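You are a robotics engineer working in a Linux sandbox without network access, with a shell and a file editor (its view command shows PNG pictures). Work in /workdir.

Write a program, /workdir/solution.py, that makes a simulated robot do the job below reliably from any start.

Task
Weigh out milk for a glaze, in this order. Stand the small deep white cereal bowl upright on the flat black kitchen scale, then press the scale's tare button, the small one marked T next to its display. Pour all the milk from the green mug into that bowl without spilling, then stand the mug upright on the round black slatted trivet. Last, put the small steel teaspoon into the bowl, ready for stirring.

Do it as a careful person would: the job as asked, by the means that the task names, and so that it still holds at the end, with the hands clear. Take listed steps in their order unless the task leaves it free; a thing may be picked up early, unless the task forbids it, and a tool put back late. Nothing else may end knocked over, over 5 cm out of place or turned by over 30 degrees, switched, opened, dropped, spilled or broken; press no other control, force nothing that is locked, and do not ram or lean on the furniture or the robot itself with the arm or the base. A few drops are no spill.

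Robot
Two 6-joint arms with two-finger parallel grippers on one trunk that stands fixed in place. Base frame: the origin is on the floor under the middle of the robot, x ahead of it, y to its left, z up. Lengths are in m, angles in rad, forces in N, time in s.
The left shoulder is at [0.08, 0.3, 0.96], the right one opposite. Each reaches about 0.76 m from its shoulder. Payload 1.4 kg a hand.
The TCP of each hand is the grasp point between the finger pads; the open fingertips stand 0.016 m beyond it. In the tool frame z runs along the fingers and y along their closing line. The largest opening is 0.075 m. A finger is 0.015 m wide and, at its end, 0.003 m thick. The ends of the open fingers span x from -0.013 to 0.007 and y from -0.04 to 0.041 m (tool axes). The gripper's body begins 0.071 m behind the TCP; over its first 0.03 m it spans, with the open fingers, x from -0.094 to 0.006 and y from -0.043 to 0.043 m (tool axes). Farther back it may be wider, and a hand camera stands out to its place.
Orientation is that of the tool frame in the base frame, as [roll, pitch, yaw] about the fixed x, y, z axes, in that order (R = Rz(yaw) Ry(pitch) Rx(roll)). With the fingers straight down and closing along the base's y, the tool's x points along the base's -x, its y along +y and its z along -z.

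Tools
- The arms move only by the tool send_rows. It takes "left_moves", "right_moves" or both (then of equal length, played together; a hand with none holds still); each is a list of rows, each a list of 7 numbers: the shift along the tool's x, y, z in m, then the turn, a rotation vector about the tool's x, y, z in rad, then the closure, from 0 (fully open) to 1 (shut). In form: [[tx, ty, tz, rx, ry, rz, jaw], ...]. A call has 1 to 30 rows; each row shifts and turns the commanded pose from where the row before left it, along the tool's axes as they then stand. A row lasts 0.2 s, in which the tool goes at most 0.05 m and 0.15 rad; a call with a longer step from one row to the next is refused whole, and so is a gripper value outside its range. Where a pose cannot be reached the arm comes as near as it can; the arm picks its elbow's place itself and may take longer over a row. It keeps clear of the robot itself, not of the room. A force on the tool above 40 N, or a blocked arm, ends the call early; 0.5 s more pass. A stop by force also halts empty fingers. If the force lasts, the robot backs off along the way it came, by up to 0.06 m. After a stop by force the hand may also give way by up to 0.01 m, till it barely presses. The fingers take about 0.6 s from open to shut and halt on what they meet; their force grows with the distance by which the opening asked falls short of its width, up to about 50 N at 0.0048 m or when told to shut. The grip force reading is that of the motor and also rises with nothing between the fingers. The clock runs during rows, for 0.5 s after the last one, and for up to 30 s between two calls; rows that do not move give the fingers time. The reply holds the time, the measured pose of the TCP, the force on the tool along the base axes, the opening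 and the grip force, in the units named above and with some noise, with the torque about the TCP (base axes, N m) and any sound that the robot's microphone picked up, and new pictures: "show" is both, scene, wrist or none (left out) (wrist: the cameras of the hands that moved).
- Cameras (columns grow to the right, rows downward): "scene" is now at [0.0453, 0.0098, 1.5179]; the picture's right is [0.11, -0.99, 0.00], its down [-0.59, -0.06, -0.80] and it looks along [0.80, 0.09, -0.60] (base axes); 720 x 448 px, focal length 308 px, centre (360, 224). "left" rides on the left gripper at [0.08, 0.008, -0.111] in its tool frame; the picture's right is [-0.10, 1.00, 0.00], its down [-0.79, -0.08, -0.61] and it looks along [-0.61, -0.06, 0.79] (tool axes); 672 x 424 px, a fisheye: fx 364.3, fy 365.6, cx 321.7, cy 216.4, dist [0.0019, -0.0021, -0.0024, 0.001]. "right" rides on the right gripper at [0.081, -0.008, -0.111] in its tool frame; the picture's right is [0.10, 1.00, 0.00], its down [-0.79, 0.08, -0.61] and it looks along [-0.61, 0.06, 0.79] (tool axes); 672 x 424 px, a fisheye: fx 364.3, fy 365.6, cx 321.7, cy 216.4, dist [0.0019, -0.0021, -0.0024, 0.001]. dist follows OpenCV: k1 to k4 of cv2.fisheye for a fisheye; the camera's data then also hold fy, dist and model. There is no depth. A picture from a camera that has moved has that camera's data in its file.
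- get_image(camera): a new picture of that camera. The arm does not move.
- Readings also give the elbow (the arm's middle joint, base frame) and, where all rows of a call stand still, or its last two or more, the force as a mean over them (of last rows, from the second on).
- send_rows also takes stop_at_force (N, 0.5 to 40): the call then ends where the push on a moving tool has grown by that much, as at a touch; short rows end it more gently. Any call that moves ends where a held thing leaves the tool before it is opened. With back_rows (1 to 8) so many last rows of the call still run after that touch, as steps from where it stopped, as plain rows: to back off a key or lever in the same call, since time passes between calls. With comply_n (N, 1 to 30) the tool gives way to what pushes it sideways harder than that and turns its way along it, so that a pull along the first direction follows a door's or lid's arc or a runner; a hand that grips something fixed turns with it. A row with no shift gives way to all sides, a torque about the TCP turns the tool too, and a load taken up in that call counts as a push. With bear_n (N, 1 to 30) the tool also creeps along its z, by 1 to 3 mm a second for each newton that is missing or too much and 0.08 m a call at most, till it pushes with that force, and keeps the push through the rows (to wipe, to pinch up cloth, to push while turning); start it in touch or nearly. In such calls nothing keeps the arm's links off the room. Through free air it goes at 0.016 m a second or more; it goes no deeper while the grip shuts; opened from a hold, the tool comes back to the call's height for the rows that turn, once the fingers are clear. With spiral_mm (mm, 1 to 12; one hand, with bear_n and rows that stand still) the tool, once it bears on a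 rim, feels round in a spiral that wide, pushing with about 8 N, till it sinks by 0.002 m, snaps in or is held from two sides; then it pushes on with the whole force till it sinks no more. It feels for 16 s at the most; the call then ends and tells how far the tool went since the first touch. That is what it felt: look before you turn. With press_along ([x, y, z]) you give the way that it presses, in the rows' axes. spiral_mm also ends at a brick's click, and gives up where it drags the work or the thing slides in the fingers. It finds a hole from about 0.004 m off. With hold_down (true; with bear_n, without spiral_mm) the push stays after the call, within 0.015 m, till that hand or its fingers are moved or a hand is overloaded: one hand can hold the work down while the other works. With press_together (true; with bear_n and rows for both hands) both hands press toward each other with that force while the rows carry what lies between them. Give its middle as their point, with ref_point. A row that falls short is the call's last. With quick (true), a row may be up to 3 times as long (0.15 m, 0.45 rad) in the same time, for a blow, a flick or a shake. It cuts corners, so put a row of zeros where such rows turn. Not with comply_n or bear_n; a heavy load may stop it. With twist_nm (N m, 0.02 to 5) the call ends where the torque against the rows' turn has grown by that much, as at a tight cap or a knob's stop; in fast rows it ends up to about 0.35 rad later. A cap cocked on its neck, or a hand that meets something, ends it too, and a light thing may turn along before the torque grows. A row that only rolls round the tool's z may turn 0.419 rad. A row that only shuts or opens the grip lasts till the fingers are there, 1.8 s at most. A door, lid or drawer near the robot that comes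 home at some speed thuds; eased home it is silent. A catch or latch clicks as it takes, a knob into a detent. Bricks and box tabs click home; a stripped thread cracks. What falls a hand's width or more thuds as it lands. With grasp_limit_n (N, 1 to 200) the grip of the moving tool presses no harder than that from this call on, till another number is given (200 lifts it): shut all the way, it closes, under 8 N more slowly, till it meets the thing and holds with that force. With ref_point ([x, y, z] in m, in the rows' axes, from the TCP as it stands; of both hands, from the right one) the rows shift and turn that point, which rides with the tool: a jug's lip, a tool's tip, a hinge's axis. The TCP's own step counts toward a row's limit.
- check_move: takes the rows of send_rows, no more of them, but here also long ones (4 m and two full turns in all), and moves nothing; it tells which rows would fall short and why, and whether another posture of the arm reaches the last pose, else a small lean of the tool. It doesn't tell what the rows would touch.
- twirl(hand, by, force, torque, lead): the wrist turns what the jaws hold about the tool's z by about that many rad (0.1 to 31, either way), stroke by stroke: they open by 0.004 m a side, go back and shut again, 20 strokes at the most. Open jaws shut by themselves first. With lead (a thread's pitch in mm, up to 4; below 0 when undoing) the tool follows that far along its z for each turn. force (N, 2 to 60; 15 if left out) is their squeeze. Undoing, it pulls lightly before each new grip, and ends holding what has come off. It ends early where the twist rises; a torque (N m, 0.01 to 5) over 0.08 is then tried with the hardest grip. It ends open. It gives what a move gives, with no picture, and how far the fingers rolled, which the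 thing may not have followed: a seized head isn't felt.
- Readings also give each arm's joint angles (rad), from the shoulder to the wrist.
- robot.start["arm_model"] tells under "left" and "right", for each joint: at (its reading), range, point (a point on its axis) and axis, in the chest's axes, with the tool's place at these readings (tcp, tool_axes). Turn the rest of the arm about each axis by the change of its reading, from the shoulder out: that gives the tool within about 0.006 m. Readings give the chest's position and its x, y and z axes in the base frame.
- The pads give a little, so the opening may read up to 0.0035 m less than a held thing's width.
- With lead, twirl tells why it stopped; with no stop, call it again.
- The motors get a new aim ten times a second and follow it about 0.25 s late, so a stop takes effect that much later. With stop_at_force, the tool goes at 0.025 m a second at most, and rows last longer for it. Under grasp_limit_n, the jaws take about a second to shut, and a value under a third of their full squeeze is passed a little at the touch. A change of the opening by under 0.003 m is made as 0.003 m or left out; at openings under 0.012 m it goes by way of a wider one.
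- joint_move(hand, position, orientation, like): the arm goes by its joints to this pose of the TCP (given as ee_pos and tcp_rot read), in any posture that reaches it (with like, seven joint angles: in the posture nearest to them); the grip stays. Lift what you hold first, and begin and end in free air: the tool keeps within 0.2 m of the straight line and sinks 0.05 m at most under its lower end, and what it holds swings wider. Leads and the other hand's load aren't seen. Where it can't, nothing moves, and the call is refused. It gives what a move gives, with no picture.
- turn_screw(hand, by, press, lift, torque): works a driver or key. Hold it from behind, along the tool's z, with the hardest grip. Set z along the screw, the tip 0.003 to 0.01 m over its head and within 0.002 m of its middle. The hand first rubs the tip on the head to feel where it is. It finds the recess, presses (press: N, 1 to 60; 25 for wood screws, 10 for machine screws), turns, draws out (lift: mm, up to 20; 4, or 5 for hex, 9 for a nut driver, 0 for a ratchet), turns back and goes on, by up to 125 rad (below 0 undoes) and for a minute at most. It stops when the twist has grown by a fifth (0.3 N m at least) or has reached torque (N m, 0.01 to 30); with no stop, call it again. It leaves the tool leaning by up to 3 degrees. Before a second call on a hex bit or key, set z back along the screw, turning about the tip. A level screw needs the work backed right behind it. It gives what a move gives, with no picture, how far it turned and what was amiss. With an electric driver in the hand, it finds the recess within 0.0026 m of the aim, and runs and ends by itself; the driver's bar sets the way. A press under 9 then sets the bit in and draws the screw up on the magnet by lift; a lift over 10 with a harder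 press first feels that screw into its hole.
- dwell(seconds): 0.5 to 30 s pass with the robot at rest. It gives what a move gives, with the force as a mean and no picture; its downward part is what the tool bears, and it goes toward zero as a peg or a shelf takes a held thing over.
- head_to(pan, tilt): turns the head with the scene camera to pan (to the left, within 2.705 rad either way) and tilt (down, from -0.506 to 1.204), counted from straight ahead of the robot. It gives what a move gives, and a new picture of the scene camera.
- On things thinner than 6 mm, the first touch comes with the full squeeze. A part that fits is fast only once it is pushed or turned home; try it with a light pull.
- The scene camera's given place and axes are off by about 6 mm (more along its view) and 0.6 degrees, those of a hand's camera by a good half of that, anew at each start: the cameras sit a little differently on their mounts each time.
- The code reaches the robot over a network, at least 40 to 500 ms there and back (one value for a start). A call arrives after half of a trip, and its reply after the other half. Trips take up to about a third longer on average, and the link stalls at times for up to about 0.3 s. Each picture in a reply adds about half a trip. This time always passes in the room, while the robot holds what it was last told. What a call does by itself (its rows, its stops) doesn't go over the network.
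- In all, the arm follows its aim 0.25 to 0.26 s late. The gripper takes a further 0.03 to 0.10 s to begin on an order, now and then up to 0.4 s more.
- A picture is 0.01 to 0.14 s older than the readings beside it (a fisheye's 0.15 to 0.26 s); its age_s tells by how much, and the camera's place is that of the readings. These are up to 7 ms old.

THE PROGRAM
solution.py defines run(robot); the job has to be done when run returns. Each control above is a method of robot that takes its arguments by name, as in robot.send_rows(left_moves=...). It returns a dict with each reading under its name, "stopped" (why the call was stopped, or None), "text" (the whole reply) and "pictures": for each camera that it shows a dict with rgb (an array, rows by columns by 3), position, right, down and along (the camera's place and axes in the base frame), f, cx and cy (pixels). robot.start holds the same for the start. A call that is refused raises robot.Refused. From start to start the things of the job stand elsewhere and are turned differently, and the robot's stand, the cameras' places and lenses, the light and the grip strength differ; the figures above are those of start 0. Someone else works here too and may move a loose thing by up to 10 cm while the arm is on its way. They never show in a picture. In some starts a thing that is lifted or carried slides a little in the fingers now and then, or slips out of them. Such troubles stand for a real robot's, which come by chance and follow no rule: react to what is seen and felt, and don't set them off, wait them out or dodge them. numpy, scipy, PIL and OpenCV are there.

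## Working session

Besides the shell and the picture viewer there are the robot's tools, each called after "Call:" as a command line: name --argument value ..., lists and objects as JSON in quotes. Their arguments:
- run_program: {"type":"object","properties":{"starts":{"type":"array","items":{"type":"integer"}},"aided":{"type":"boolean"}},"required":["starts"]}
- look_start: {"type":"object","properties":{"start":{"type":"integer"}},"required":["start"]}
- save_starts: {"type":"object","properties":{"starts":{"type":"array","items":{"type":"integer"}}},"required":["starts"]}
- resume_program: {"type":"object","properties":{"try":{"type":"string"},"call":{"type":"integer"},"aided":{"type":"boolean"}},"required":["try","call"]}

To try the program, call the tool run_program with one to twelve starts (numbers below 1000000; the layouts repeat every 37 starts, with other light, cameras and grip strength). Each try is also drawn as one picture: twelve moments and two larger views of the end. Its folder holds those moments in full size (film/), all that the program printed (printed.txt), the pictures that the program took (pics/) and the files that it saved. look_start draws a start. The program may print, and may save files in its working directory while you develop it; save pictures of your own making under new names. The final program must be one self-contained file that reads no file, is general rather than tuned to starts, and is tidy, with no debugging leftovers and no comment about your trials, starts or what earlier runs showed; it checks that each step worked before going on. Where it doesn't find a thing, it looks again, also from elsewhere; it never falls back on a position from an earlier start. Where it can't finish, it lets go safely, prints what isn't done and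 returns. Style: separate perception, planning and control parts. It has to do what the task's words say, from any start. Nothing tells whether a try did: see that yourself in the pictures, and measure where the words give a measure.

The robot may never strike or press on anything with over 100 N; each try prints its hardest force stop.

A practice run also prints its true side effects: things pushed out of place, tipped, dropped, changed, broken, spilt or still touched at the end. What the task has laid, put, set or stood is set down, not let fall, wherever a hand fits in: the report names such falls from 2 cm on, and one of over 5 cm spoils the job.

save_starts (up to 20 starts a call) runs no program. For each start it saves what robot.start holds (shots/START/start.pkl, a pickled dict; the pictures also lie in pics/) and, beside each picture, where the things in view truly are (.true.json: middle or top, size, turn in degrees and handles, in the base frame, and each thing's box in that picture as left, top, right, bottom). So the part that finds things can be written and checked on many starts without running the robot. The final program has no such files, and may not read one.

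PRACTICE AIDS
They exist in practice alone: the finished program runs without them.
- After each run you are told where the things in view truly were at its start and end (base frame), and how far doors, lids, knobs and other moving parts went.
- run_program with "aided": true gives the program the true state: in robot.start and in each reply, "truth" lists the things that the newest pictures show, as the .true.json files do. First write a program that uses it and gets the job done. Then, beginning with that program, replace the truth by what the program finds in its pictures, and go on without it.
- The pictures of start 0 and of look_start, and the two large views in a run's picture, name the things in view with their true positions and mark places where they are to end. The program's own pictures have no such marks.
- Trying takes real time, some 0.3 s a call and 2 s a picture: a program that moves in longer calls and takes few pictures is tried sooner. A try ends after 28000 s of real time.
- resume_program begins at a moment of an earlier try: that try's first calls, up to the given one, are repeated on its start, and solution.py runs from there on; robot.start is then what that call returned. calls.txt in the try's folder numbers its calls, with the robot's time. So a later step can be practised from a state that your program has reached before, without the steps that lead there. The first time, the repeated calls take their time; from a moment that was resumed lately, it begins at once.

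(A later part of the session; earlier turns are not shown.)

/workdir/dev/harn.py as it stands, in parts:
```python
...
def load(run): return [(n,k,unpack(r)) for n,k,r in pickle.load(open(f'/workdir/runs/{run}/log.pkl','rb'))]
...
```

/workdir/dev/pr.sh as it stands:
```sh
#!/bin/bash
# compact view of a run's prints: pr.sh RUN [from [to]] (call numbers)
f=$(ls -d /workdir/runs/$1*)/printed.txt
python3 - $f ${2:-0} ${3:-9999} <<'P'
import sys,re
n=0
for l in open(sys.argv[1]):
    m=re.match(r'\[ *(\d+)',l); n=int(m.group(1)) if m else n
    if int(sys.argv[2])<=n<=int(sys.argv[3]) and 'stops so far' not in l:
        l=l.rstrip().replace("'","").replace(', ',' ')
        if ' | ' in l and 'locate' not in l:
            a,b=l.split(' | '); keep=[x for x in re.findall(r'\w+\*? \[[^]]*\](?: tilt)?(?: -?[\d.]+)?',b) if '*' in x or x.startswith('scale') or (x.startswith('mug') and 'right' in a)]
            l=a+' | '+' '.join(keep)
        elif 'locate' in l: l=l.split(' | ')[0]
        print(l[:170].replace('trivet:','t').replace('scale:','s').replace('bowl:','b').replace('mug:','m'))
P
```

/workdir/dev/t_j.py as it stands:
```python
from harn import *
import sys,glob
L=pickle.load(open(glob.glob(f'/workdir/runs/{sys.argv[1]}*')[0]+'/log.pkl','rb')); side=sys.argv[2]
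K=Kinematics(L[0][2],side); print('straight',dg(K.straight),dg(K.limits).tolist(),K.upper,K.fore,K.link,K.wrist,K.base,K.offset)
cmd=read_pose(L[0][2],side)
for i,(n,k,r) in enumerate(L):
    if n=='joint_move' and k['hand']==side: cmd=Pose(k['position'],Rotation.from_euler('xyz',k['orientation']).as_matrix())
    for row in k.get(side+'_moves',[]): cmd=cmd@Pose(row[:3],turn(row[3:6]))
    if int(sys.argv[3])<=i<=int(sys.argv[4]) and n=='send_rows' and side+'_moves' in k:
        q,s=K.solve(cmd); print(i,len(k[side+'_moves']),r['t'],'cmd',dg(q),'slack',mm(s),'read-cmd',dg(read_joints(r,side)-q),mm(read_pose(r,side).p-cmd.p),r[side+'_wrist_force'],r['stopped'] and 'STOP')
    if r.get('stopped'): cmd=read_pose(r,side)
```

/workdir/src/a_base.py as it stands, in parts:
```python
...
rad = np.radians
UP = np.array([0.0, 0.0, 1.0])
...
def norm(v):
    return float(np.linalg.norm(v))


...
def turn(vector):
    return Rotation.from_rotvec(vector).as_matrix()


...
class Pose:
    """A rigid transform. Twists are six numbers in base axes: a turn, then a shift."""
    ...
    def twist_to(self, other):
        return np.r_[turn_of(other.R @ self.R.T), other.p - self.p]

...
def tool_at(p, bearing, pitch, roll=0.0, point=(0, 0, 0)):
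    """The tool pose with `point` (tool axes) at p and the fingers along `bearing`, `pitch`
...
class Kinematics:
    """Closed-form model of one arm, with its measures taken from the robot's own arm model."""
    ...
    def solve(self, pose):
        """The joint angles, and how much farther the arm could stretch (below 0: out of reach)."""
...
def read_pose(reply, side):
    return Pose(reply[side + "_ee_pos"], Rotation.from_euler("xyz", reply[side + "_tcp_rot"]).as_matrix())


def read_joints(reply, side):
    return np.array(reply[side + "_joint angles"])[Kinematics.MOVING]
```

```bash
cd /workdir/dev; export OMP_NUM_THREADS=1; python t_j.py 015_start7 right 78 116; python t_j.py 018_start0 right 148 170;  python - <<'P'
import pickle
L=pickle.load(open('/workdir/runs/018_start30/log.pkl','rb'))
for i in (81,82,95,96,109): print(L[i][2]['text'],'\n', {k:v for k,v in L[i][2].items() if k not in('text','pictures','truth') and not k.startswith('left')})
P
```

```text
straight 13.8 [[-148.0, 173.0], [-88.0, 118.0], [2.0, 175.0], [-88.0, 88.0], [2.0, 178.0], [-118.0, 118.0]] 0.2639939582641997 0.2522445242220334 0.07394565 [-0.04399424  0.         -0.1663048 ] [ 0.0598 -0.3     0.9599] 0.020000249998437525
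78 2 118.5 cmd [27.3 35.5 84.4 -0.8 96.8  3. ] slack 94.9 read-cmd [-0.1 -0.7  0.4  0.1 -0.4 -0. ] [-1.6  0.2  3.5] [-3.3, -1.2, 0.4] None
79 8 120.7 cmd [27.4 33.9 83.2 -6.  97.   3. ] slack 91.8 read-cmd [-0.1  0.9  1.5  4.7 -0.6 -0. ] [-14.6  -6.8 -36.9] [-3.1, -1.5, -2.6] None
80 7 122.7 cmd [27.4 30.6 78.8  0.2 96.9  3. ] slack 81.0 read-cmd [-0.1  2.8  2.2  4.7 -0.4 -0. ] [-13.9  -6.4 -62. ] [-5.9, -3.2, -7.8] None
81 2 123.7 cmd [27.4 30.6 78.8 -0.1 96.9  3.1] slack 81.0 read-cmd [-0.1  2.7  2.1  5.1 -0.5 -0.1] [-13.7  -7.2 -62.1] [-0.4, 0.3, -7.4] None
82 2 124.6 cmd [27.4 30.6 78.9 -0.4 97.   3.1] slack 81.0 read-cmd [-0.   2.7  2.   5.1 -0.4 -0.1] [-14.1  -6.9 -62.2] [4.1, 0.8, -5.7] None
85 8 127.2 cmd [ 28.1  60.7  28.6  18.  103.8   5.6] slack 4.3 read-cmd [-0.3  0.9  2.7  4.6 -0.6 -0.2] [-10.4  -6.9 -47.2] [8.5, 4.9, 0.4] None
86 2 128.2 cmd [ 28.1  60.9  28.7  18.5 103.8   5.6] slack 4.4 read-cmd [-0.   1.   3.2  4.2 -0.5 -0.2] [-11.   -5.8 -51.2] [6.3, 3.1, -1.9] None
89 9 131.0 cmd [ 35.   54.1  41.2   4.  119.1 -13.1] slack 14.7 read-cmd [-0.3  3.1  1.3  5.8 -1.3  0.8] [ -4.2  -2.1 -67.7] [10.0, 6.2, -2.6] None
90 8 133.2 cmd [ 39.1  53.2  51.3 -15.6 127.5 -32.7] slack 27.4 read-cmd [-0.3  2.5  1.1  6.1 -1.   1. ] [  0.3  -0.5 -58.1] [5.0, 2.7, -3.1] None
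93 8 135.7 cmd [ 39.8  55.8  53.8 -24.6 128.5 -43.5] slack 31.1 read-cmd [-0.3  0.8  1.6  5.8 -1.   1.3] [ -0.3  -1.9 -40.9] [-5.5, -5.8, -2.8] None
94 8 137.9 cmd [ 40.   57.2  58.1 -36.2 126.1 -54.2] slack 38.1 read-cmd [-0.3  1.1  1.1  5.9  0.4  1. ] [  2.   -3.7 -41. ] [-2.3, -2.4, -2.3] None
95 8 140.1 cmd [ 39.9  59.2  60.8 -46.2 123.5 -64.3] slack 42.8 read-cmd [-0.1  1.   1.2  5.9  0.5  1. ] [  2.7  -1.  -40.9] [-1.4, -1.8, -3.1] None
96 8 142.3 cmd [ 39.6  61.7  62.2 -55.2 120.  -73.8] slack 45.3 read-cmd [0.  0.8 1.  5.7 1.  1.4] [  4.1   0.9 -37.5] [0.3, 0.1, -1.3] None
97 8 144.5 cmd [ 39.3  63.2  62.6 -61.5 115.8 -82.6] slack 46.1 read-cmd [0.2 0.9 1.3 4.9 1.  0.9] [  4.9   2.9 -36.5] [-3.0, -2.4, -1.1] None
98 8 146.7 cmd [ 38.7  64.6  62.5 -65.7 111.  -90.4] slack 46.0 read-cmd [0.3 0.7 1.3 4.8 1.1 1.1] [  5.6   5.  -34.1] [-1.3, -2.4, -1.4] None
99 8 148.9 cmd [ 38.   65.3  61.  -69.3 105.6 -97.6] slack 43.3 read-cmd [0.2 0.9 1.5 4.6 1.  0.9] [  8.5   6.1 -36.8] [-6.3, -6.0, 0.5] None
100 8 151.1 cmd [  37.1   66.    60.3  -71.8   99.8 -104.1] slack 42.0 read-cmd [0.3 0.8 1.5 4.8 1.1 1. ] [ 10.8   7.8 -37.1] [-4.5, -2.7, -1.6] None
101 8 153.2 cmd [  36.1   66.7   59.   -74.1   93.6 -110.1] slack 39.8 read-cmd [0.3 0.8 1.7 4.7 0.8 0.7] [ 12.2  10.  -38.2] [-3.0, -1.7, -1.6] None
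103 3 156.0 cmd [  37.4   64.3   61.5  -71.1  100.2 -103.8] slack 44.2 read-cmd [-0.2  2.7  0.9  3.8  0.5  0.3] [ 14.3   5.7 -50.4] [-2.4, -2.6, -3.0] None
105 3 158.8 cmd [  36.1   66.7   59.   -74.1   93.6 -110.1] slack 39.8 read-cmd [0.4 0.6 1.6 4.7 0.9 0.9] [ 11.   11.1 -35.1] [-6.2, -3.9, -0.8] None
107 3 161.5 cmd [  37.4   64.3   61.5  -71.1  100.2 -103.8] slack 44.2 read-cmd [-0.4  2.9  0.9  3.9  0.1  0.4] [ 15.6   5.7 -52.2] [6.4, 4.5, -6.8] None
109 3 164.3 cmd [  36.1   66.7   59.   -74.1   93.6 -110.1] slack 39.8 read-cmd [0.3 0.7 1.3 4.6 0.7 1.1] [ 11.5  10.1 -34. ] [0.8, 0.9, -2.8] None
113 7 169.1 cmd [ 39.3  62.9  62.9 -63.5 113.5 -89.1] slack 46.8 read-cmd [-0.1  3.   0.7  3.4  0.6  0.4] [  8.9   2.9 -51.3] [7.7, 5.8, -6.8] None
114 7 171.1 cmd [ 40.   57.9  59.1 -41.5 125.3 -62.6] slack 39.8 read-cmd [-0.2  2.8  1.9  3.  -0.1  0. ] [  3.6   0.7 -56. ] [0.4, -0.5, -6.1] None
115 7 173.3 cmd [ 38.7  55.4  45.2  -7.2 126.9 -31.6] slack 19.3 read-cmd [ 0.2  1.5  2.   3.  -0.4 -0. ] [ -2.6   1.1 -43.5] [-6.8, -4.9, -5.6] None
116 6 175.2 cmd [ 33.9  59.7  30.1  14.6 116.3 -11. ] slack 5.2 read-cmd [ 0.2  1.2  0.8  3.6 -0.3 -0.1] [ -5.7  -0.1 -33.1] [10.2, 9.6, 0.2] None
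straight 13.8 [[-148.0, 173.0], [-88.0, 118.0], [2.0, 175.0], [-88.0, 88.0], [2.0, 178.0], [-118.0, 118.0]] 0.26403834948734245 0.25222975637303385 0.07399819000000002 [-0.04402733  0.         -0.16629755] [ 0.06   -0.2999  0.96  ] 0.020000000000000004
148 2 311.8 cmd [  4.3  58.1  35.9  65.5  27.2 -67.8] slack 9.6 read-cmd [-0.1  0.4  0.1  0.2  0.3  0.2] [-0.4 -2.5 -5.4] [-1.3, -0.8, -0.1] None
149 8 314.4 cmd [  4.3  56.7  35.4  64.2  23.5 -67.7] slack 9.2 read-cmd [-0.1  1.6  0.2  2.   3.3 -0. ] [ -2.4  -8.4 -24.1] [-1.3, -0.9, -3.5] None
150 7 316.7 cmd [  4.2  58.2  24.4  73.4  23.6 -67.7] slack 2.2 read-cmd [-0.1  1.9  2.2  0.5  3.4 -0.1] [  0.   -7.8 -35.7] [2.8, -1.4, -4.8] None
151 2 318.1 cmd [  4.2  58.   26.1  72.4  23.5 -67.6] slack 3.0 read-cmd [-0.1  1.7  0.8  1.6  3.6 -0.1] [ -0.9  -8.  -28.8] [-2.8, -1.1, -4.6] None
152 2 319.4 cmd [  4.3  57.7  26.5  71.8  23.3 -67.6] slack 3.2 read-cmd [-0.1  2.1 -0.4  2.   3.8  0. ] [  0.7  -8.1 -26. ] [8.6, -0.7, -2.0] None
155 17 325.4 cmd [ 24.6  63.9  23.9  16.6 101.6   6.1] slack 2.0 read-cmd [-0.3  0.1  4.4  3.7 -0.5 -0.3] [ -9.8  -6.9 -49.4] [-10.4, -5.8, -6.1] None
156 3 326.9 cmd [ 24.5  64.4  24.2  17.8 101.5   6.1] slack 2.1 read-cmd [-0.2  1.1  2.2  5.1 -0.6 -0.1] [-11.1  -5.9 -50.2] [-5.7, -3.4, -6.3] None
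159 10 331.3 cmd [ 30.8  55.1  44.4  -9.5 113.2 -15.7] slack 18.4 read-cmd [-0.2  3.6 -0.1  7.3 -0.9  0.8] [ -0.8  -0.9 -71.1] [9.8, 4.9, -1.9] None
160 8 333.9 cmd [ 34.6  56.9  51.  -26.2 118.8 -35.5] slack 27.0 read-cmd [-0.2  1.4  0.9  6.4 -0.3  1.2] [  0.5  -1.2 -47.7] [5.1, 4.2, -1.5] None
163 8 337.8 cmd [ 34.9  58.8  54.3 -35.3 116.9 -46. ] slack 32.0 read-cmd [-0.3  1.   0.9  6.5  0.4  1.3] [  1.8  -2.9 -45.2] [2.2, -0.3, -1.4] None
164 8 340.4 cmd [ 34.7  60.6  56.9 -43.9 114.2 -55.4] slack 36.1 read-cmd [-0.1  1.1  0.9  7.1  0.6  1.5] [  3.2  -0.4 -47.4] [8.6, 5.4, -3.2] None
165 8 342.9 cmd [ 34.3  62.4  58.2 -51.8 110.8 -64.4] slack 38.4 read-cmd [0.2 1.4 0.8 6.8 0.9 1.4] [  5.    3.  -49.3] [-1.1, -0.8, -2.4] None
166 8 345.5 cmd [ 34.   64.9  59.  -58.  106.9 -72.8] slack 39.6 read-cmd [0.2 1.  0.6 6.7 0.9 1.5] [  5.9   5.6 -43.9] [-4.1, -1.9, -0.8] None
167 8 348.0 cmd [ 33.5  66.8  58.9 -62.7 102.5 -80.7] slack 39.5 read-cmd [0.3 1.  1.  5.9 1.2 1.1] [  7.4   4.7 -43.2] [-2.5, -2.2, -1.3] None
168 8 350.6 cmd [ 32.9  68.3  57.5 -65.5  97.7 -88. ] slack 37.2 read-cmd [0.3 0.9 1.4 5.4 1.1 1. ] [  8.    6.4 -42.1] [-8.0, -4.4, -0.4] None
169 8 353.1 cmd [ 32.1  69.9  56.9 -67.8  92.5 -94.8] slack 36.1 read-cmd [0.3 0.8 1.4 5.3 0.9 1.1] [  9.1   7.4 -40.6] [-4.2, -1.9, -0.8] None
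170 8 355.7 cmd [  31.1   71.4   55.7  -69.9   86.9 -101.3] slack 34.2 read-cmd [0.4 0.8 1.4 5.3 0.8 1.3] [ 11.    8.2 -40.5] [-2.8, -1.7, -1.1] None
t: 139.1
left_ee_pos: [0.2905, 0.3964, 1.0521]
left_tcp_rot: [-3.117, 0.435, -2.805]
left_wrist_force: [0.8, -0.8, 0.1]
left_moment: [-0.02, 0.04, 0.01]
left_opening: 0.0751
left_finger_force: 0.1
left_joint angles: [-0.424, -0.274, 0.0, 1.785, 1.201, 1.51, -0.079]
left_elbow: [0.0129, 0.2789, 1.214]
right_ee_pos: [0.7146, -0.0525, 0.9905]
right_tcp_rot: [-3.098, 1.124, -2.558]
right_wrist_force: [7.3, 3.7, -4.1]
right_moment: [-0.17, 0.28, -0.03]
right_opening: 0.0139
right_finger_force: 53.6
right_joint angles: [0.323, 1.159, 0.0, 0.375, 0.492, 1.381, -0.113]
right_elbow: [0.308, -0.217, 1.066]
right joints allow a turn about the tool's z of: [0.175, -1.92]
chest position: [0.0003, 0.0, 0.96]
chest axes: [[1.0, 0.0, -0.0002], [0.0, 1.0, 0.0], [0.0002, 0.0, 1.0]]
head pan, tilt: [0.049, 0.78] 
 {'stopped': None, 't': 139.1, 'right_ee_pos': [0.7146, -0.0525, 0.9905], 'right_tcp_rot': [-3.098, 1.124, -2.558], 'right_wrist_force': [7.3, 3.7, -4.1], 'right_moment': [-0.17, 0.28, -0.03], 'right_opening': 0.0139, 'right_finger_force': 53.6, 'right_joint angles': [0.323, 1.159, 0.0, 0.375, 0.492, 1.381, -0.113], 'right_elbow': [0.308, -0.217, 1.066], "right joints allow a turn about the tool's z of": [0.175, -1.92], 'chest position': [0.0003, 0.0, 0.96], 'chest axes': [[1.0, 0.0, -0.0002], [0.0, 1.0, 0.0], [0.0002, 0.0, 1.0]], 'head pan, tilt': [0.049, 0.78]}
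t: 141.1
left_ee_pos: [0.2904, 0.3964, 1.0521]
left_tcp_rot: [-3.117, 0.435, -2.805]
left_wrist_force: [-0.1, 0.8, -0.3]
left_moment: [0.02, 0.01, 0.03]
left_opening: 0.0751
left_finger_force: 0.1
left_joint angles: [-0.424, -0.274, 0.0, 1.785, 1.201, 1.51, -0.079]
left_elbow: [0.0129, 0.2789, 1.214]
right_ee_pos: [0.7063, -0.0549, 0.9667]
right_tcp_rot: [-3.131, 1.056, -2.59]
right_wrist_force: [1.3, -0.3, -0.9]
right_moment: [-0.06, 0.18, 0.05]
right_opening: 0.0139
right_finger_force: 53.9
right_joint angles: [0.325, 1.143, 0.0, 0.45, 0.503, 1.384, -0.113]
right_elbow: [0.3069, -0.2171, 1.0699]
right joints allow a turn about the tool's z of: [2.094, -1.92]
chest position: [0.0001, 0.0, 0.96]
chest axes: [[1.0, 0.0, 0.0], [0.0, 1.0, 0.0], [0.0, 0.0, 1.0]]
head pan, tilt: [0.049, 0.78]
stops so far: 1
stopped in row 4 (right hand): the arm was blocked; the commanded pose is now the measured one 
 {'stopped': 'stopped in row 4 (right hand): the arm was blocked; the commanded pose is now the measured one', 't': 141.1, 'right_ee_pos': [0.7063, -0.0549, 0.9667], 'right_tcp_rot': [-3.131, 1.056, -2.59], 'right_wrist_force': [1.3, -0.3, -0.9], 'right_moment': [-0.06, 0.18, 0.05], 'right_opening': 0.0139, 'right_finger_force': 53.9, 'right_joint angles': [0.325, 1.143, 0.0, 0.45, 0.503, 1.384, -0.113], 'right_elbow': [0.3069, -0.2171, 1.0699], "right joints allow a turn about the tool's z of": [2.094, -1.92], 'chest position': [0.0001, 0.0, 0.96], 'chest axes': [[1.0, 0.0, 0.0], [0.0, 1.0, 0.0], [0.0, 0.0, 1.0]], 'head pan, tilt': [0.049, 0.78], 'stops so far': 1, 'stopped in row 4 (right hand)': 'the arm was blocked; the commanded pose is now the measured one'}
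t: 158.1
left_ee_pos: [0.2904, 0.3964, 1.0521]
left_tcp_rot: [-3.117, 0.435, -2.805]
left_wrist_force: [0.6, 0.4, -0.5]
left_moment: [-0.01, 0.03, 0.04]
left_opening: 0.0751
left_finger_force: 0.0
left_joint angles: [-0.424, -0.274, 0.0, 1.785, 1.201, 1.51, -0.079]
left_elbow: [0.0129, 0.2789, 1.214]
right_ee_pos: [0.7117, 0.0388, 1.0144]
right_tcp_rot: [-1.777, 0.705, -1.384]
right_wrist_force: [-2.9, -2.5, -5.0]
right_moment: [-0.02, 0.28, -0.01]
right_opening: 0.0139
right_finger_force: 53.8
right_joint angles: [0.579, 1.14, 0.0, 0.63, -0.038, 1.826, -0.815]
right_elbow: [0.277, -0.158, 1.0702]
right joints allow a turn about the tool's z of: [2.793, -1.222]
chest position: [0.0002, 0.0, 0.96]
chest axes: [[1.0, 0.0, -0.0001], [0.0, 1.0, 0.0], [0.0001, 0.0, 1.0]]
head pan, tilt: [0.049, 0.78]
stops so far: 1 
 {'stopped': None, 't': 158.1, 'right_ee_pos': [0.7117, 0.0388, 1.0144], 'right_tcp_rot': [-1.777, 0.705, -1.384], 'right_wrist_force': [-2.9, -2.5, -5.0], 'right_moment': [-0.02, 0.28, -0.01], 'right_opening': 0.0139, 'right_finger_force': 53.8, 'right_joint angles': [0.579, 1.14, 0.0, 0.63, -0.038, 1.826, -0.815], 'right_elbow': [0.277, -0.158, 1.0702], "right joints allow a turn about the tool's z of": [2.793, -1.222], 'chest position': [0.0002, 0.0, 0.96], 'chest axes': [[1.0, 0.0, -0.0001], [0.0, 1.0, 0.0], [0.0001, 0.0, 1.0]], 'head pan, tilt': [0.049, 0.78], 'stops so far': 1}
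t: 161.0
left_ee_pos: [0.2904, 0.3964, 1.052]
left_tcp_rot: [-3.117, 0.435, -2.805]
left_wrist_force: [0.4, -0.2, 0.4]
left_moment: [0.03, 0.02, -0.03]
left_opening: 0.0751
left_finger_force: 0.0
left_joint angles: [-0.424, -0.274, 0.0, 1.785, 1.201, 1.51, -0.079]
left_elbow: [0.0129, 0.2789, 1.214]
right_ee_pos: [0.7139, 0.0354, 1.0025]
right_tcp_rot: [-1.695, 0.579, -1.318]
right_wrist_force: [-0.3, -1.2, 0.2]
right_moment: [0.06, 0.03, 0.01]
right_opening: 0.0139
right_finger_force: 53.6
right_joint angles: [0.579, 1.124, 0.0, 0.777, -0.222, 1.827, -0.962]
right_elbow: [0.2761, -0.1591, 1.0739]
right joints allow a turn about the tool's z of: [2.967, -1.047]
chest position: [0.0002, 0.0, 0.96]
chest axes: [[1.0, 0.0, -0.0001], [0.0, 1.0, 0.0], [0.0001, 0.0, 1.0]]
head pan, tilt: [0.049, 0.78]
stops so far: 2
stopped in row 8 (right hand): the arm was blocked; the commanded pose is now the measured one 
 {'stopped': 'stopped in row 8 (right hand): the arm was blocked; the commanded pose is now the measured one', 't': 161.0, 'right_ee_pos': [0.7139, 0.0354, 1.0025], 'right_tcp_rot': [-1.695, 0.579, -1.318], 'right_wrist_force': [-0.3, -1.2, 0.2], 'right_moment': [0.06, 0.03, 0.01], 'right_opening': 0.0139, 'right_finger_force': 53.6, 'right_joint angles': [0.579, 1.124, 0.0, 0.777, -0.222, 1.827, -0.962], 'right_elbow': [0.2761, -0.1591, 1.0739], "right joints allow a turn about the tool's z of": [2.967, -1.047], 'chest position': [0.0002, 0.0, 0.96], 'chest axes': [[1.0, 0.0, -0.0001], [0.0, 1.0, 0.0], [0.0001, 0.0, 1.0]], 'head pan, tilt': [0.049, 0.78], 'stops so far': 2, 'stopped in row 8 (right hand)': 'the arm was blocked; the commanded pose is now the measured one'}
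t: 179.9
left_ee_pos: [0.2903, 0.3964, 1.052]
left_tcp_rot: [-3.117, 0.435, -2.805]
left_wrist_force: [0.1, -0.3, 0.5]
left_moment: [0.0, 0.0, -0.01]
left_opening: 0.0751
left_finger_force: 0.1
left_joint angles: [-0.424, -0.274, 0.0, 1.785, 1.201, 1.51, -0.079]
left_elbow: [0.0129, 0.2789, 1.214]
right_ee_pos: [0.6963, 0.0367, 0.9986]
right_tcp_rot: [-1.719, 0.768, -1.475]
right_wrist_force: [1.6, -1.0, -0.3]
right_moment: [0.04, 0.11, -0.01]
right_opening: 0.0139
right_finger_force: 54.1
right_joint angles: [0.618, 1.089, 0.0, 0.829, -0.23, 1.988, -0.75]
right_elbow: [0.267, -0.1531, 1.082]
right joints allow a turn about the tool's z of: [2.793, -1.222]
chest position: [0.0002, 0.0, 0.96]
chest axes: [[1.0, 0.0, -0.0001], [0.0, 1.0, 0.0], [0.0001, 0.0, 1.0]]
head pan, tilt: [0.049, 0.78]
stops so far: 3
stopped in row 8 (right hand): the arm was blocked; the commanded pose is now the measured one 
 {'stopped': 'stopped in row 8 (right hand): the arm was blocked; the commanded pose is now the measured one', 't': 179.9, 'right_ee_pos': [0.6963, 0.0367, 0.9986], 'right_tcp_rot': [-1.719, 0.768, -1.475], 'right_wrist_force': [1.6, -1.0, -0.3], 'right_moment': [0.04, 0.11, -0.01], 'right_opening': 0.0139, 'right_finger_force': 54.1, 'right_joint angles': [0.618, 1.089, 0.0, 0.829, -0.23, 1.988, -0.75], 'right_elbow': [0.267, -0.1531, 1.082], "right joints allow a turn about the tool's z of": [2.793, -1.222], 'chest position': [0.0002, 0.0, 0.96], 'chest axes': [[1.0, 0.0, -0.0001], [0.0, 1.0, 0.0], [0.0001, 0.0, 1.0]], 'head pan, tilt': [0.049, 0.78], 'stops so far': 3, 'stopped in row 8 (right hand)': 'the arm was blocked; the commanded pose is now the measured one'}
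```

```bash
cd /workdir; cp solution.py dev/solution_018.py; python - <<'P'
import pickle
L=pickle.load(open('/workdir/runs/018_start30/log.pkl','rb'))
rows=L[96][1]['right_moves']
for r in rows: print([round(x,4) for x in r])
open('solution.py','w').write(f'''
import numpy as np
ROWS={rows}
def show(r): print(r['t'],r['right_ee_pos'],np.degrees(r['right_joint angles']).round(1).tolist(),r['right_wrist_force'],r['right_moment'],r.get('stopped'))
def run(robot):
    show(robot.start)
    show(robot.send_rows(right_moves=ROWS[:6]))
    for k in (6,7): show(robot.send_rows(right_moves=ROWS[k:k+1]))
    z=[0]*6+[1.0]
    show(robot.send_rows(right_moves=[z]*8))
    for k in range(3):
        show(robot.send_rows(right_moves=[[0,0,-0.0002,0,0,0,1.0]]*10))
''')
P
```

```text
[-0.0004, -0.0002, 0.0, 0.0034, -0.0037, -0.0052, 1.0]
[-0.0003, 0.0001, -0.0001, 0.0063, -0.0076, -0.0129, 1.0]
[-0.0003, 0.0006, -0.0002, 0.0086, -0.0122, -0.0208, 1.0]
[-0.0005, 0.0008, -0.0001, 0.0085, -0.0146, -0.0232, 1.0]
[-0.0008, 0.001, -0.0001, 0.0076, -0.0159, -0.0233, 1.0]
[-0.0004, 0.0005, -0.0002, 0.0087, -0.0123, -0.021, 1.0]
[-0.0003, 0.0, -0.0001, 0.0067, -0.0073, -0.0131, 1.0]
[-0.0003, -0.0003, -0.0001, 0.0036, -0.0036, -0.0052, 1.0]
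```

Call:
resume_program --try "018_start30" --call 95 --aided true

```text
start 30: the program ran to its end; ended at 172 s after 7 calls; force stops 0; side effects: mug tipped; mug is still touched; picture: runs/019_start30/film.png
truly, at the start (base frame, m): cereal bowl middle [0.669, 0.438, 0.914], turned 155.0 degrees; kitchen scale middle [0.713, 0.152, 0.889], turned -84.0 degrees; kitchen scale tare button middle [0.634, 0.088, 0.899], slid to -0.0 (shut 0.0, open 0.002); mug middle [0.741, -0.027, 0.927], turned -123.0 degrees; trivet middle [0.586, -0.248, 0.889], turned -126.0 degrees; teaspoon middle [0.495, 0.209, 0.887], turned 86.0 degrees
truly, at the end (base frame, m): cereal bowl middle [0.702, 0.134, 0.932], turned 122.0 degrees; kitchen scale middle [0.713, 0.152, 0.889], turned -84.0 degrees; kitchen scale tare button middle [0.634, 0.088, 0.899], slid to -0.0 (shut 0.0, open 0.002); mug middle [0.766, 0.056, 0.993], turned -136.0 degrees; trivet middle [0.586, -0.248, 0.889], turned -126.0 degrees; teaspoon middle [0.495, 0.209, 0.887], turned 86.0 degrees; cutlery drawer middle [0.731, 0.099, 0.725], slid to 0.0 (shut 0.0, open 0.4); skimmer middle [1.05, 0.18, 0.889], turned 0.0 degrees; steel mixing bowl middle [1.1, -0.01, 0.93], turned -90.0 degrees; tongs middle [0.946, 0.38, 0.895], turned 2.0 degrees
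truly, parts that move: kitchen scale tare button slides from 0 (shut) to 2 (open) mm: -0 at the start, -0 to 0.8 on the way, -0 at the end; cutlery drawer slides from 0 (shut) to 400 (open) mm: 0 at the start, 0 to 0 on the way, 0 at the end
158.1 [0.7116, 0.0389, 1.0143] [33.2, 65.3, 0.0, 36.1, -2.2, 104.6, -46.7] [-3.3, -2.8, -4.9] [-0.02, 0.25, -0.02] None
160.0 [0.7136, 0.0408, 1.011] [33.4, 64.4, 0.0, 43.7, -13.3, 104.2, -53.9] [10.5, 5.6, -3.2] [-0.1, 0.28, -0.07] None
160.9 [0.7127, 0.0411, 1.0114] [33.4, 63.9, 0.0, 45.0, -14.6, 104.0, -54.8] [11.6, 6.4, -2.7] [-0.08, 0.36, -0.06] None
161.8 [0.7125, 0.0415, 1.0117] [33.5, 63.9, 0.0, 45.0, -14.8, 104.0, -54.9] [7.1, 4.4, -3.7] [-0.08, 0.34, -0.02] None
164.1 [0.7122, 0.0419, 1.0115] [33.5, 63.9, 0.0, 45.0, -14.8, 104.0, -54.9] [7.1, 4.2, -2.7] [-0.15, 0.38, -0.01] None
166.8 [0.7112, 0.041, 1.0116] [33.5, 63.3, 0.0, 46.5, -15.9, 104.0, -55.3] [7.6, 3.9, -3.4] [-0.06, 0.3, -0.02] None
169.5 [0.7095, 0.0401, 1.0119] [33.5, 62.6, 0.0, 47.8, -16.4, 104.0, -55.3] [9.5, 6.8, -4.0] [-0.08, 0.32, -0.03] None
172.2 [0.7082, 0.0395, 1.012] [33.6, 62.0, 0.0, 48.8, -16.9, 104.1, -55.3] [8.8, 4.8, -4.7] [-0.08, 0.33, -0.01] None
```

```bash
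cd /workdir; python - <<'P'
import pickle
L=pickle.load(open('/workdir/runs/018_start30/log.pkl','rb'))
rows=L[96][1]['right_moves']
open('solution.py','w').write(f'''
import numpy as np
ROWS={rows}
def show(w,r): print(w,r['t'],r['right_ee_pos'],np.degrees(r['right_joint angles']).round(1).tolist(),r['right_wrist_force'],r['right_moment'],r.get('stopped')); return r.get('stopped')
def run(robot):
    show('s',robot.start)
    back=[[-x for x in r[:6]]+[1.0] for r in ROWS[::-1]]
    fast=lambda R:[[a+b for a,b in zip(R[k][:6],R[k+1][:6])]+[1.0] for k in range(0,8,2)]
    slow=lambda R:[[a/2 for a in r[:6]]+[1.0] for r in R for _ in (0,1)]
    for name,rows in (('fast',fast(ROWS)),('back',fast(back)),('7',ROWS[:7]),('back',fast(back)),('same',ROWS),('back',fast(back)),('slow',slow(ROWS)),('back',slow(back))):
        if show(name,robot.send_rows(right_moves=rows)): break
''')
P
```

```text
(no output)
```

Call:
resume_program --try "018_start30" --call 95

```text
start 30: the program ran to its end; ended at 177 s after 8 calls; force stops 0; side effects: mug tipped; mug is still touched; picture: runs/020_start30/film.png
truly, at the start (base frame, m): cereal bowl middle [0.669, 0.438, 0.914], turned 155.0 degrees; kitchen scale middle [0.713, 0.152, 0.889], turned -84.0 degrees; kitchen scale tare button middle [0.634, 0.088, 0.899], slid to -0.0 (shut 0.0, open 0.002); mug middle [0.741, -0.027, 0.927], turned -123.0 degrees; trivet middle [0.586, -0.248, 0.889], turned -126.0 degrees; teaspoon middle [0.495, 0.209, 0.887], turned 86.0 degrees
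truly, at the end (base frame, m): cereal bowl middle [0.702, 0.134, 0.932], turned 122.0 degrees; kitchen scale middle [0.713, 0.152, 0.889], turned -84.0 degrees; kitchen scale tare button middle [0.634, 0.088, 0.899], slid to -0.0 (shut 0.0, open 0.002); mug middle [0.765, 0.06, 1.007], turned -138.0 degrees; trivet middle [0.586, -0.248, 0.889], turned -126.0 degrees; teaspoon middle [0.495, 0.209, 0.887], turned 86.0 degrees; cutlery drawer middle [0.731, 0.099, 0.725], slid to 0.0 (shut 0.0, open 0.4); skimmer middle [1.05, 0.18, 0.889], turned 0.0 degrees; steel mixing bowl middle [1.1, -0.01, 0.93], turned -90.0 degrees; tongs middle [0.946, 0.38, 0.895], turned 2.0 degrees
truly, parts that move: kitchen scale tare button slides from 0 (shut) to 2 (open) mm: -0 at the start, -0 to -0 on the way, -0 at the end; cutlery drawer slides from 0 (shut) to 400 (open) mm: 0 at the start, 0 to 0 on the way, 0 at the end
s 158.1 [0.7116, 0.0389, 1.0143] [33.2, 65.3, 0.0, 36.1, -2.2, 104.6, -46.7] [-3.3, -2.8, -4.9] [-0.02, 0.25, -0.02] None
fast 159.6 [0.7143, 0.0407, 1.0108] [33.4, 64.5, 0.0, 44.0, -14.3, 104.0, -55.1] [15.3, 8.2, -4.5] [-0.05, 0.24, -0.03] None
back 161.1 [0.7103, 0.0397, 1.0238] [33.3, 64.1, 0.0, 37.6, -3.6, 104.6, -47.5] [1.4, -0.4, -4.7] [-0.07, 0.12, -0.01] None
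7 163.4 [0.713, 0.0428, 1.0126] [33.5, 64.3, 0.0, 44.2, -14.3, 103.9, -54.7] [16.2, 10.9, -3.1] [-0.11, 0.42, -0.08] None
back 164.9 [0.7092, 0.0402, 1.0195] [33.4, 64.1, 0.0, 37.7, -3.0, 104.6, -47.1] [-8.7, -5.9, -4.4] [-0.1, 0.19, 0.07] None
same 167.2 [0.7122, 0.0419, 1.0121] [33.5, 63.9, 0.0, 44.9, -14.5, 103.9, -54.9] [8.0, 5.3, -2.7] [-0.09, 0.29, -0.03] None
back 168.7 [0.7096, 0.0403, 1.0296] [33.3, 63.9, 0.0, 36.6, -2.5, 104.4, -47.0] [-8.6, -4.7, -5.7] [-0.07, 0.13, 0.06] None
slow 172.6 [0.7116, 0.0428, 1.013] [33.6, 63.8, 0.0, 44.5, -13.7, 103.9, -54.6] [5.6, 3.5, -3.7] [-0.09, 0.35, -0.03] None
back 176.5 [0.7094, 0.0406, 1.029] [33.3, 63.8, 0.0, 36.9, -2.7, 104.3, -47.0] [-11.3, -7.4, -5.4] [-0.09, 0.17, -0.02] None
```

```bash
cd /workdir; cat > /tmp/body.py <<'P'

def run(robot):
    K=Kinematics(robot.start,'left')
    P=tool_at(np.array([0.68,0.44,0.93]),0.2,rad(40))
    def home():
        robot.joint_move(hand='left',position=P.p.tolist(),orientation=Rotation.from_matrix(P.R).as_euler('xyz').tolist())
        robot.send_rows(left_moves=[[0]*6+[1]]*2)
        return P
    def go(c,dz,n,roll=0):
        row=[*(c.R.T@(UP*dz/n)).tolist(),0,0,roll/n,1.0]
        r=robot.send_rows(left_moves=[row]*n)
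        for _ in range(n): c=c@Pose(row[:3],turn(row[3:6]))
        t=c.twist_to(read_pose(r,'left'))
        print(r['t'],'dz',dz,'n',n,'lag',round(1000*norm(t[3:]),1),round(np.degrees(norm(t[:3])),1),np.degrees(read_joints(r,'left')-K.solve(c)[0]).round(1).tolist(),r['left_wrist_force'],r['stopped'] and r['stopped'][:60])
        return (read_pose(r,'left') if r['stopped'] else c),r['stopped']
    for dz,n in ((-0.008,8),(-0.008,2),(-0.02,8),(-0.003,8),(-0.06,30)):
        c=home(); c,s=go(c,-0.06,6)
        for _ in range(14):
            c,s=go(c,dz,n)
            if s: break
        c,s=go(c,0.05 if s else 0.15,6); print()
P
cat src/a_base.py /tmp/body.py > solution.py
```

```text
(no output)
```

Call:
resume_program --try "018_start30" --call 95

```text
start 30: the program ran to its end; ended at 287 s after 66 calls; force stops 0; side effects: mug tipped; mug is still touched; picture: runs/021_start30/film.png
truly, at the start (base frame, m): cereal bowl middle [0.669, 0.438, 0.914], turned 155.0 degrees; kitchen scale middle [0.713, 0.152, 0.889], turned -84.0 degrees; kitchen scale tare button middle [0.634, 0.088, 0.899], slid to -0.0 (shut 0.0, open 0.002); mug middle [0.741, -0.027, 0.927], turned -123.0 degrees; trivet middle [0.586, -0.248, 0.889], turned -126.0 degrees; teaspoon middle [0.495, 0.209, 0.887], turned 86.0 degrees
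truly, at the end (base frame, m): cereal bowl middle [0.697, 0.14, 0.932], turned 120.0 degrees; kitchen scale middle [0.713, 0.152, 0.889], turned -84.0 degrees; kitchen scale tare button middle [0.634, 0.088, 0.899], slid to -0.0 (shut 0.0, open 0.002); mug middle [0.763, 0.021, 0.936], turned -143.0 degrees; trivet middle [0.586, -0.248, 0.889], turned -126.0 degrees; teaspoon middle [0.495, 0.209, 0.887], turned 86.0 degrees; cutlery drawer middle [0.731, 0.099, 0.725], slid to 0.0 (shut 0.0, open 0.4); tongs middle [0.946, 0.38, 0.895], turned 2.0 degrees; wooden spoon middle [0.95, 0.451, 0.888], turned -2.0 degrees; ladle middle [0.94, 0.541, 0.924], turned 3.0 degrees; skimmer middle [1.05, 0.18, 0.889], turned 0.0 degrees; steel mixing bowl middle [1.1, -0.01, 0.93], turned -90.0 degrees; utensil drawer middle [0.731, 0.801, 0.725], slid to 0.0 (shut 0.0, open 0.4)
truly, parts that move: kitchen scale tare button slides from 0 (shut) to 2 (open) mm: -0 at the start, -0 to -0 on the way, -0 at the end; cutlery drawer slides from 0 (shut) to 400 (open) mm: 0 at the start, 0 to 0 on the way, 0 at the end; utensil drawer slides from 0 (shut) to 400 (open) mm: 0 at the start, 0 to 0 on the way, 0 at the end
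 -1.2, -0.4, 0.5, 0.4, -0.1] [1.1, 0.6, 2.6] None
219.9 dz -0.02 n 8 lag 34.6 2.5 [0.1, -2.5, -1.6, 1.7, 0.4, -0.1] [2.1, 1.1, 7.8] None
222.2 dz -0.02 n 8 lag 54.5 2.8 [-0.0, -4.4, -2.6, 4.2, 0.4, -0.1] [1.0, 0.5, 16.5] None
224.4 dz -0.02 n 8 lag 74.3 2.9 [-0.0, -6.5, -3.3, 6.8, 0.4, -0.2] [-2.1, -1.3, 22.3] None
226.7 dz -0.02 n 8 lag 94.0 3.2 [-0.0, -8.8, -3.5, 9.2, 0.5, -0.2] [-9.6, -2.2, 27.9] None
229.2 dz -0.02 n 8 lag 115.0 2.2 [-0.0, -11.3, -4.4, 13.6, 0.5, -0.2] [3.9, 0.2, 2.2] stopped in row 8 (left hand): the arm was blocked (hand on s
231.1 dz 0.05 n 6 lag 22.8 0.7 [-0.0, 1.4, 2.2, -3.0, -0.0, 0.0] [-5.4, -0.3, -3.3] None

235.0 dz -0.06 n 6 lag 15.5 1.5 [-0.0, -1.0, -0.6, 0.2, 0.2, -0.1] [-0.7, -0.5, 2.5] None
237.3 dz -0.003 n 8 lag 18.3 1.8 [-0.0, -1.3, -0.7, 0.1, 0.2, -0.1] [1.1, 0.4, 3.9] None
239.6 dz -0.003 n 8 lag 20.8 2.2 [-0.0, -1.6, -0.2, -0.3, 0.2, -0.1] [-1.8, -1.0, 4.4] None
241.9 dz -0.003 n 8 lag 23.8 2.3 [-0.0, -1.9, -0.5, -0.0, 0.1, -0.1] [0.3, 0.1, 5.3] None
244.2 dz -0.003 n 8 lag 26.6 2.4 [-0.0, -2.1, -0.6, 0.3, 0.2, -0.1] [0.6, 1.2, 5.8] None
246.5 dz -0.003 n 8 lag 29.5 2.5 [-0.0, -2.3, -0.7, 0.6, 0.1, -0.1] [0.4, 0.1, 7.1] None
248.8 dz -0.003 n 8 lag 32.5 2.6 [-0.0, -2.7, -0.8, 0.9, 0.1, -0.1] [4.5, 1.6, 9.1] None
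251.1 dz -0.003 n 8 lag 36.5 3.0 [-0.2, -3.3, -0.4, 0.7, 0.1, -0.1] [3.5, 0.2, 9.6] None
253.4 dz -0.003 n 8 lag 39.9 3.1 [-0.0, -3.6, -0.5, 1.0, 0.1, -0.1] [2.4, 1.9, 9.7] None
255.7 dz -0.003 n 8 lag 43.0 3.1 [-0.0, -3.9, -0.6, 1.4, 0.1, -0.1] [6.2, 0.9, 11.1] None
257.9 dz -0.003 n 8 lag 46.1 3.2 [-0.0, -4.3, -0.7, 1.8, 0.1, -0.1] [2.9, 0.6, 12.4] None
260.2 dz -0.003 n 8 lag 49.0 3.2 [-0.0, -4.5, -0.8, 2.1, 0.1, -0.1] [2.7, -0.1, 12.5] None
262.6 dz -0.003 n 8 lag 52.9 3.6 [-0.2, -5.1, -0.4, 1.8, 0.1, -0.1] [1.5, 1.3, 13.3] None
264.8 dz -0.003 n 8 lag 56.5 3.9 [-0.2, -5.7, -0.2, 1.8, 0.1, -0.1] [-2.0, -1.0, 13.6] None
267.1 dz -0.003 n 8 lag 59.6 4.0 [-0.0, -5.9, -0.1, 2.1, 0.1, -0.1] [0.7, 0.1, 15.5] None
269.1 dz 0.15 n 6 lag 11.3 1.2 [-0.0, -0.3, 2.5, -1.0, 0.2, -0.0] [-1.5, 0.6, -1.8] None

273.1 dz -0.06 n 6 lag 15.1 1.5 [-0.0, -1.5, 0.3, -0.3, 0.1, -0.1] [1.0, 0.1, 2.8] None
279.8 dz -0.06 n 30 lag 73.7 2.7 [-0.0, -6.7, -2.9, 7.0, 0.1, -0.1] [-2.6, -0.2, 22.8] None
284.8 dz -0.06 n 30 lag 135.0 1.7 [-0.0, -13.9, -4.5, 16.7, 0.2, -0.1] [3.5, 0.4, 1.9] stopped in row 22 (left hand): the arm was blocked (hand on 
286.7 dz 0.05 n 6 lag 20.8 0.7 [0.0, 1.2, 2.3, -2.7, 0.0, 0.0] [-7.8, -1.7, -3.5] None
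```

```bash
cd /workdir; head -36 runs/021_start30/printed.txt; cat runs/018_start30/printed.txt | sed -n '/ 95 /,/ 97 /p' | cut -c1-250; bash dev/pr.sh 018_start30 124 200
```

```text
163.4 dz -0.06 n 6 lag 15.0 1.4 [-0.2, -1.2, -0.2, 0.0, -0.2, -0.2] [-9.7, -2.1, 2.2] None
165.7 dz -0.008 n 8 lag 23.1 2.0 [-0.2, -1.8, -0.8, 0.5, -0.0, -0.1] [-0.5, 0.5, 4.7] None
168.0 dz -0.008 n 8 lag 30.6 2.4 [-0.0, -2.4, -1.1, 1.0, -0.0, -0.2] [1.3, 0.5, 7.3] None
170.3 dz -0.008 n 8 lag 38.9 2.7 [-0.2, -3.3, -1.2, 1.8, -0.0, -0.2] [3.3, 1.4, 12.4] None
172.6 dz -0.008 n 8 lag 47.0 2.9 [-0.2, -4.1, -1.6, 2.7, -0.0, -0.2] [2.2, 0.6, 13.3] None
174.9 dz -0.008 n 8 lag 55.8 3.3 [-0.2, -5.2, -1.3, 3.0, -0.0, -0.2] [0.6, -0.4, 16.7] None
177.2 dz -0.008 n 8 lag 63.9 3.4 [-0.2, -5.9, -1.6, 4.1, -0.0, -0.2] [-0.6, -0.4, 18.6] None
179.5 dz -0.008 n 8 lag 72.0 3.5 [-0.2, -6.8, -1.8, 5.1, -0.0, -0.2] [-3.1, 0.4, 21.9] None
181.8 dz -0.008 n 8 lag 80.3 3.8 [-0.2, -7.8, -1.7, 5.8, -0.0, -0.2] [-6.4, -0.8, 23.3] None
184.1 dz -0.008 n 8 lag 88.7 4.1 [-0.2, -8.9, -1.4, 6.4, -0.0, -0.2] [-9.2, -2.2, 24.5] None
186.4 dz -0.008 n 8 lag 96.5 4.1 [-0.2, -9.8, -1.6, 7.2, -0.0, -0.2] [-7.4, -1.3, 28.9] None
188.7 dz -0.008 n 8 lag 102.7 4.0 [-0.2, -10.5, -1.7, 8.3, 0.1, -0.2] [-12.6, -2.1, 30.2] None
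191.0 dz -0.008 n 8 lag 108.1 3.7 [-0.2, -11.3, -1.6, 9.3, 0.1, -0.2] [-7.9, -2.2, 32.7] None
192.3 dz -0.008 n 8 lag 120.1 2.8 [-0.2, -13.2, -1.7, 12.1, 0.1, -0.2] [3.0, 0.1, 2.1] stopped in row 4 (left hand): the arm was blocked (hand on s
194.2 dz 0.05 n 6 lag 19.3 0.2 [-0.1, 1.2, 2.1, -3.3, -0.0, 0.0] [-1.8, -0.8, -2.0] None

198.2 dz -0.06 n 6 lag 15.1 1.4 [-0.0, -1.3, -0.2, 0.1, 0.1, -0.2] [-1.6, 0.5, 2.2] None
199.3 dz -0.008 n 2 lag 22.8 2.1 [-0.0, -1.8, -0.7, 0.3, 0.1, -0.2] [-4.3, -1.0, 5.0] None
200.3 dz -0.008 n 2 lag 30.6 2.4 [-0.0, -2.2, -1.2, 1.1, 0.1, -0.2] [-0.5, 0.1, 8.9] None
201.4 dz -0.008 n 2 lag 38.3 2.5 [-0.0, -2.9, -1.9, 2.3, 0.1, -0.2] [1.6, 0.7, 10.7] None
202.5 dz -0.008 n 2 lag 46.6 2.7 [-0.0, -3.7, -2.0, 3.1, 0.1, -0.2] [2.6, 1.4, 14.4] None
203.6 dz -0.008 n 2 lag 55.0 2.9 [-0.0, -4.7, -2.2, 4.0, 0.1, -0.2] [0.7, 0.2, 16.2] None
204.7 dz -0.008 n 2 lag 62.7 3.0 [-0.0, -5.5, -2.5, 4.9, 0.2, -0.2] [-0.6, 0.1, 18.7] None
205.9 dz -0.008 n 2 lag 70.4 3.0 [-0.0, -6.2, -2.9, 6.1, 0.2, -0.2] [-4.3, -1.3, 21.1] None
207.0 dz -0.008 n 2 lag 78.4 3.1 [-0.0, -7.2, -3.0, 7.0, 0.2, -0.2] [-4.3, -0.5, 24.4] None
208.1 dz -0.008 n 2 lag 86.3 3.1 [-0.0, -7.9, -3.3, 8.1, 0.2, -0.2] [-9.2, -1.4, 25.9] None
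209.2 dz -0.008 n 2 lag 94.1 3.1 [-0.0, -8.9, -3.5, 9.2, 0.2, -0.2] [-7.5, -0.9, 28.4] None
210.3 dz -0.008 n 2 lag 101.4 3.1 [-0.0, -9.7, -3.6, 10.2, 0.2, -0.2] [-10.9, -1.5, 31.5] None
211.7 dz -0.008 n 2 lag 110.6 2.0 [-0.0, -10.8, -4.3, 13.1, 0.4, -0.2] [3.5, 1.6, 1.8] stopped in row 2 (left hand): the arm was blocked (hand on s
213.6 dz 0.05 n 6 lag 21.4 0.6 [0.0, 1.6, 1.5, -2.5, -0.0, 0.1] [-5.5, -0.9, -2.9] None

217.6 dz -0.06 n 6 lag 15.2 1.3 [0.1, -1.2, -0.4, 0.5, 0.4, -0.1] [1.1, 0.6, 2.6] None
219.9 dz -0.02 n 8 lag 34.6 2.5 [0.1, -2.5, -1.6, 1.7, 0.4, -0.1] [2.1, 1.1, 7.8] None
222.2 dz -0.02 n 8 lag 54.5 2.8 [-0.0, -4.4, -2.6, 4.2, 0.4, -0.1] [1.0, 0.5, 16.5] None
224.4 dz -0.02 n 8 lag 74.3 2.9 [-0.0, -6.5, -3.3, 6.8, 0.4, -0.2] [-2.1, -1.3, 22.3] None
226.7 dz -0.02 n 8 lag 94.0 3.2 [-0.0, -8.8, -3.5, 9.2, 0.5, -0.2] [-9.6, -2.2, 27.9] None
[ 95   158] lag right [1.0, -1.7, -17.6] [-0.1, 1.2, 0.2, 0.4, 0.1, -0.2] lead [0.2, -0.8, 0.6, -0.5, 0.3, -0.3]
      #96> stops so far: 2
      #96> stopped in row 8 (right hand): the arm was blocked; the commanded pose is now the measured one
Setback: the right hand was stopped: stopped in row 8 (right hand): the arm was blocked; the commanded pose is now the measured one.
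[ 96   161] recover
      #97> stops so far: 2
[ 97   162]  survey
[124   199]   lag right [-5.9 7.6 -17.8] [0.5 -0.1 3.0 -1.1 -0.7 0.2] lead [-0.2 0.8 -0.6 0.5 -0.3 0.3]
[125   199]   right {m 0.98} hand [-0.0 -0.0 0.0] 0.0 | scale [11.0 -17.4] -1.0 mug* [8.4 -20.1 0.1] tilt 0.6
[126   199]   scene {s 0.83 b 0.45} | scale [11.0 -17.4] -1.0 mug* [8.4 -20.1 0.1] tilt 0.6
[127   202]   lag right [-2.8 10.2 -7.8] [0.7 -0.3 2.4 -2.0 -0.9 -0.1] lead [0.1 0.8 -0.2 0.4 0.3 0.3]
[128   204]   lag right [-1.8 9.8 1.3] [0.7 -1.6 3.7 -3.3 -0.9 0.0] lead [0.1 0.8 -0.0 -0.5 0.3 0.3]
[129   205]   lag right [-0.7 11.4 0.2] [0.7 -0.6 2.2 -2.9 -0.8 0.2] lead [0.1 0.8 -0.6 -0.2 0.3 0.3]
[130   206]   withdraw right
[131   209]    lag right [-0.8 9.6 4.3] [0.7 -0.8 1.8 -2.8 -0.5 0.1] lead [-0.0 -0.8 0.6 -0.5 0.2 0.2]
[132   213]    lag right [4.2 0.8 -11.3] [-1.0 -1.5 4.3 -4.5 -2.8 -1.2] lead [-0.2 -0.8 0.6 0.5 -0.3 -0.3]
[134   215] recover
[134   215]  survey
[135   216]   scene {s 0.79 t 1.0 b 0.45 m 0.92} | scale [11.0 -17.4] -1.0
[135   216]   locate bowl True [709.9 127.8 898.0] -168.0 0.92
Not done: pour the milk into the bowl; stand the mug on the trivet; put the teaspoon into the bowl.
[135   216] cpu 10
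```

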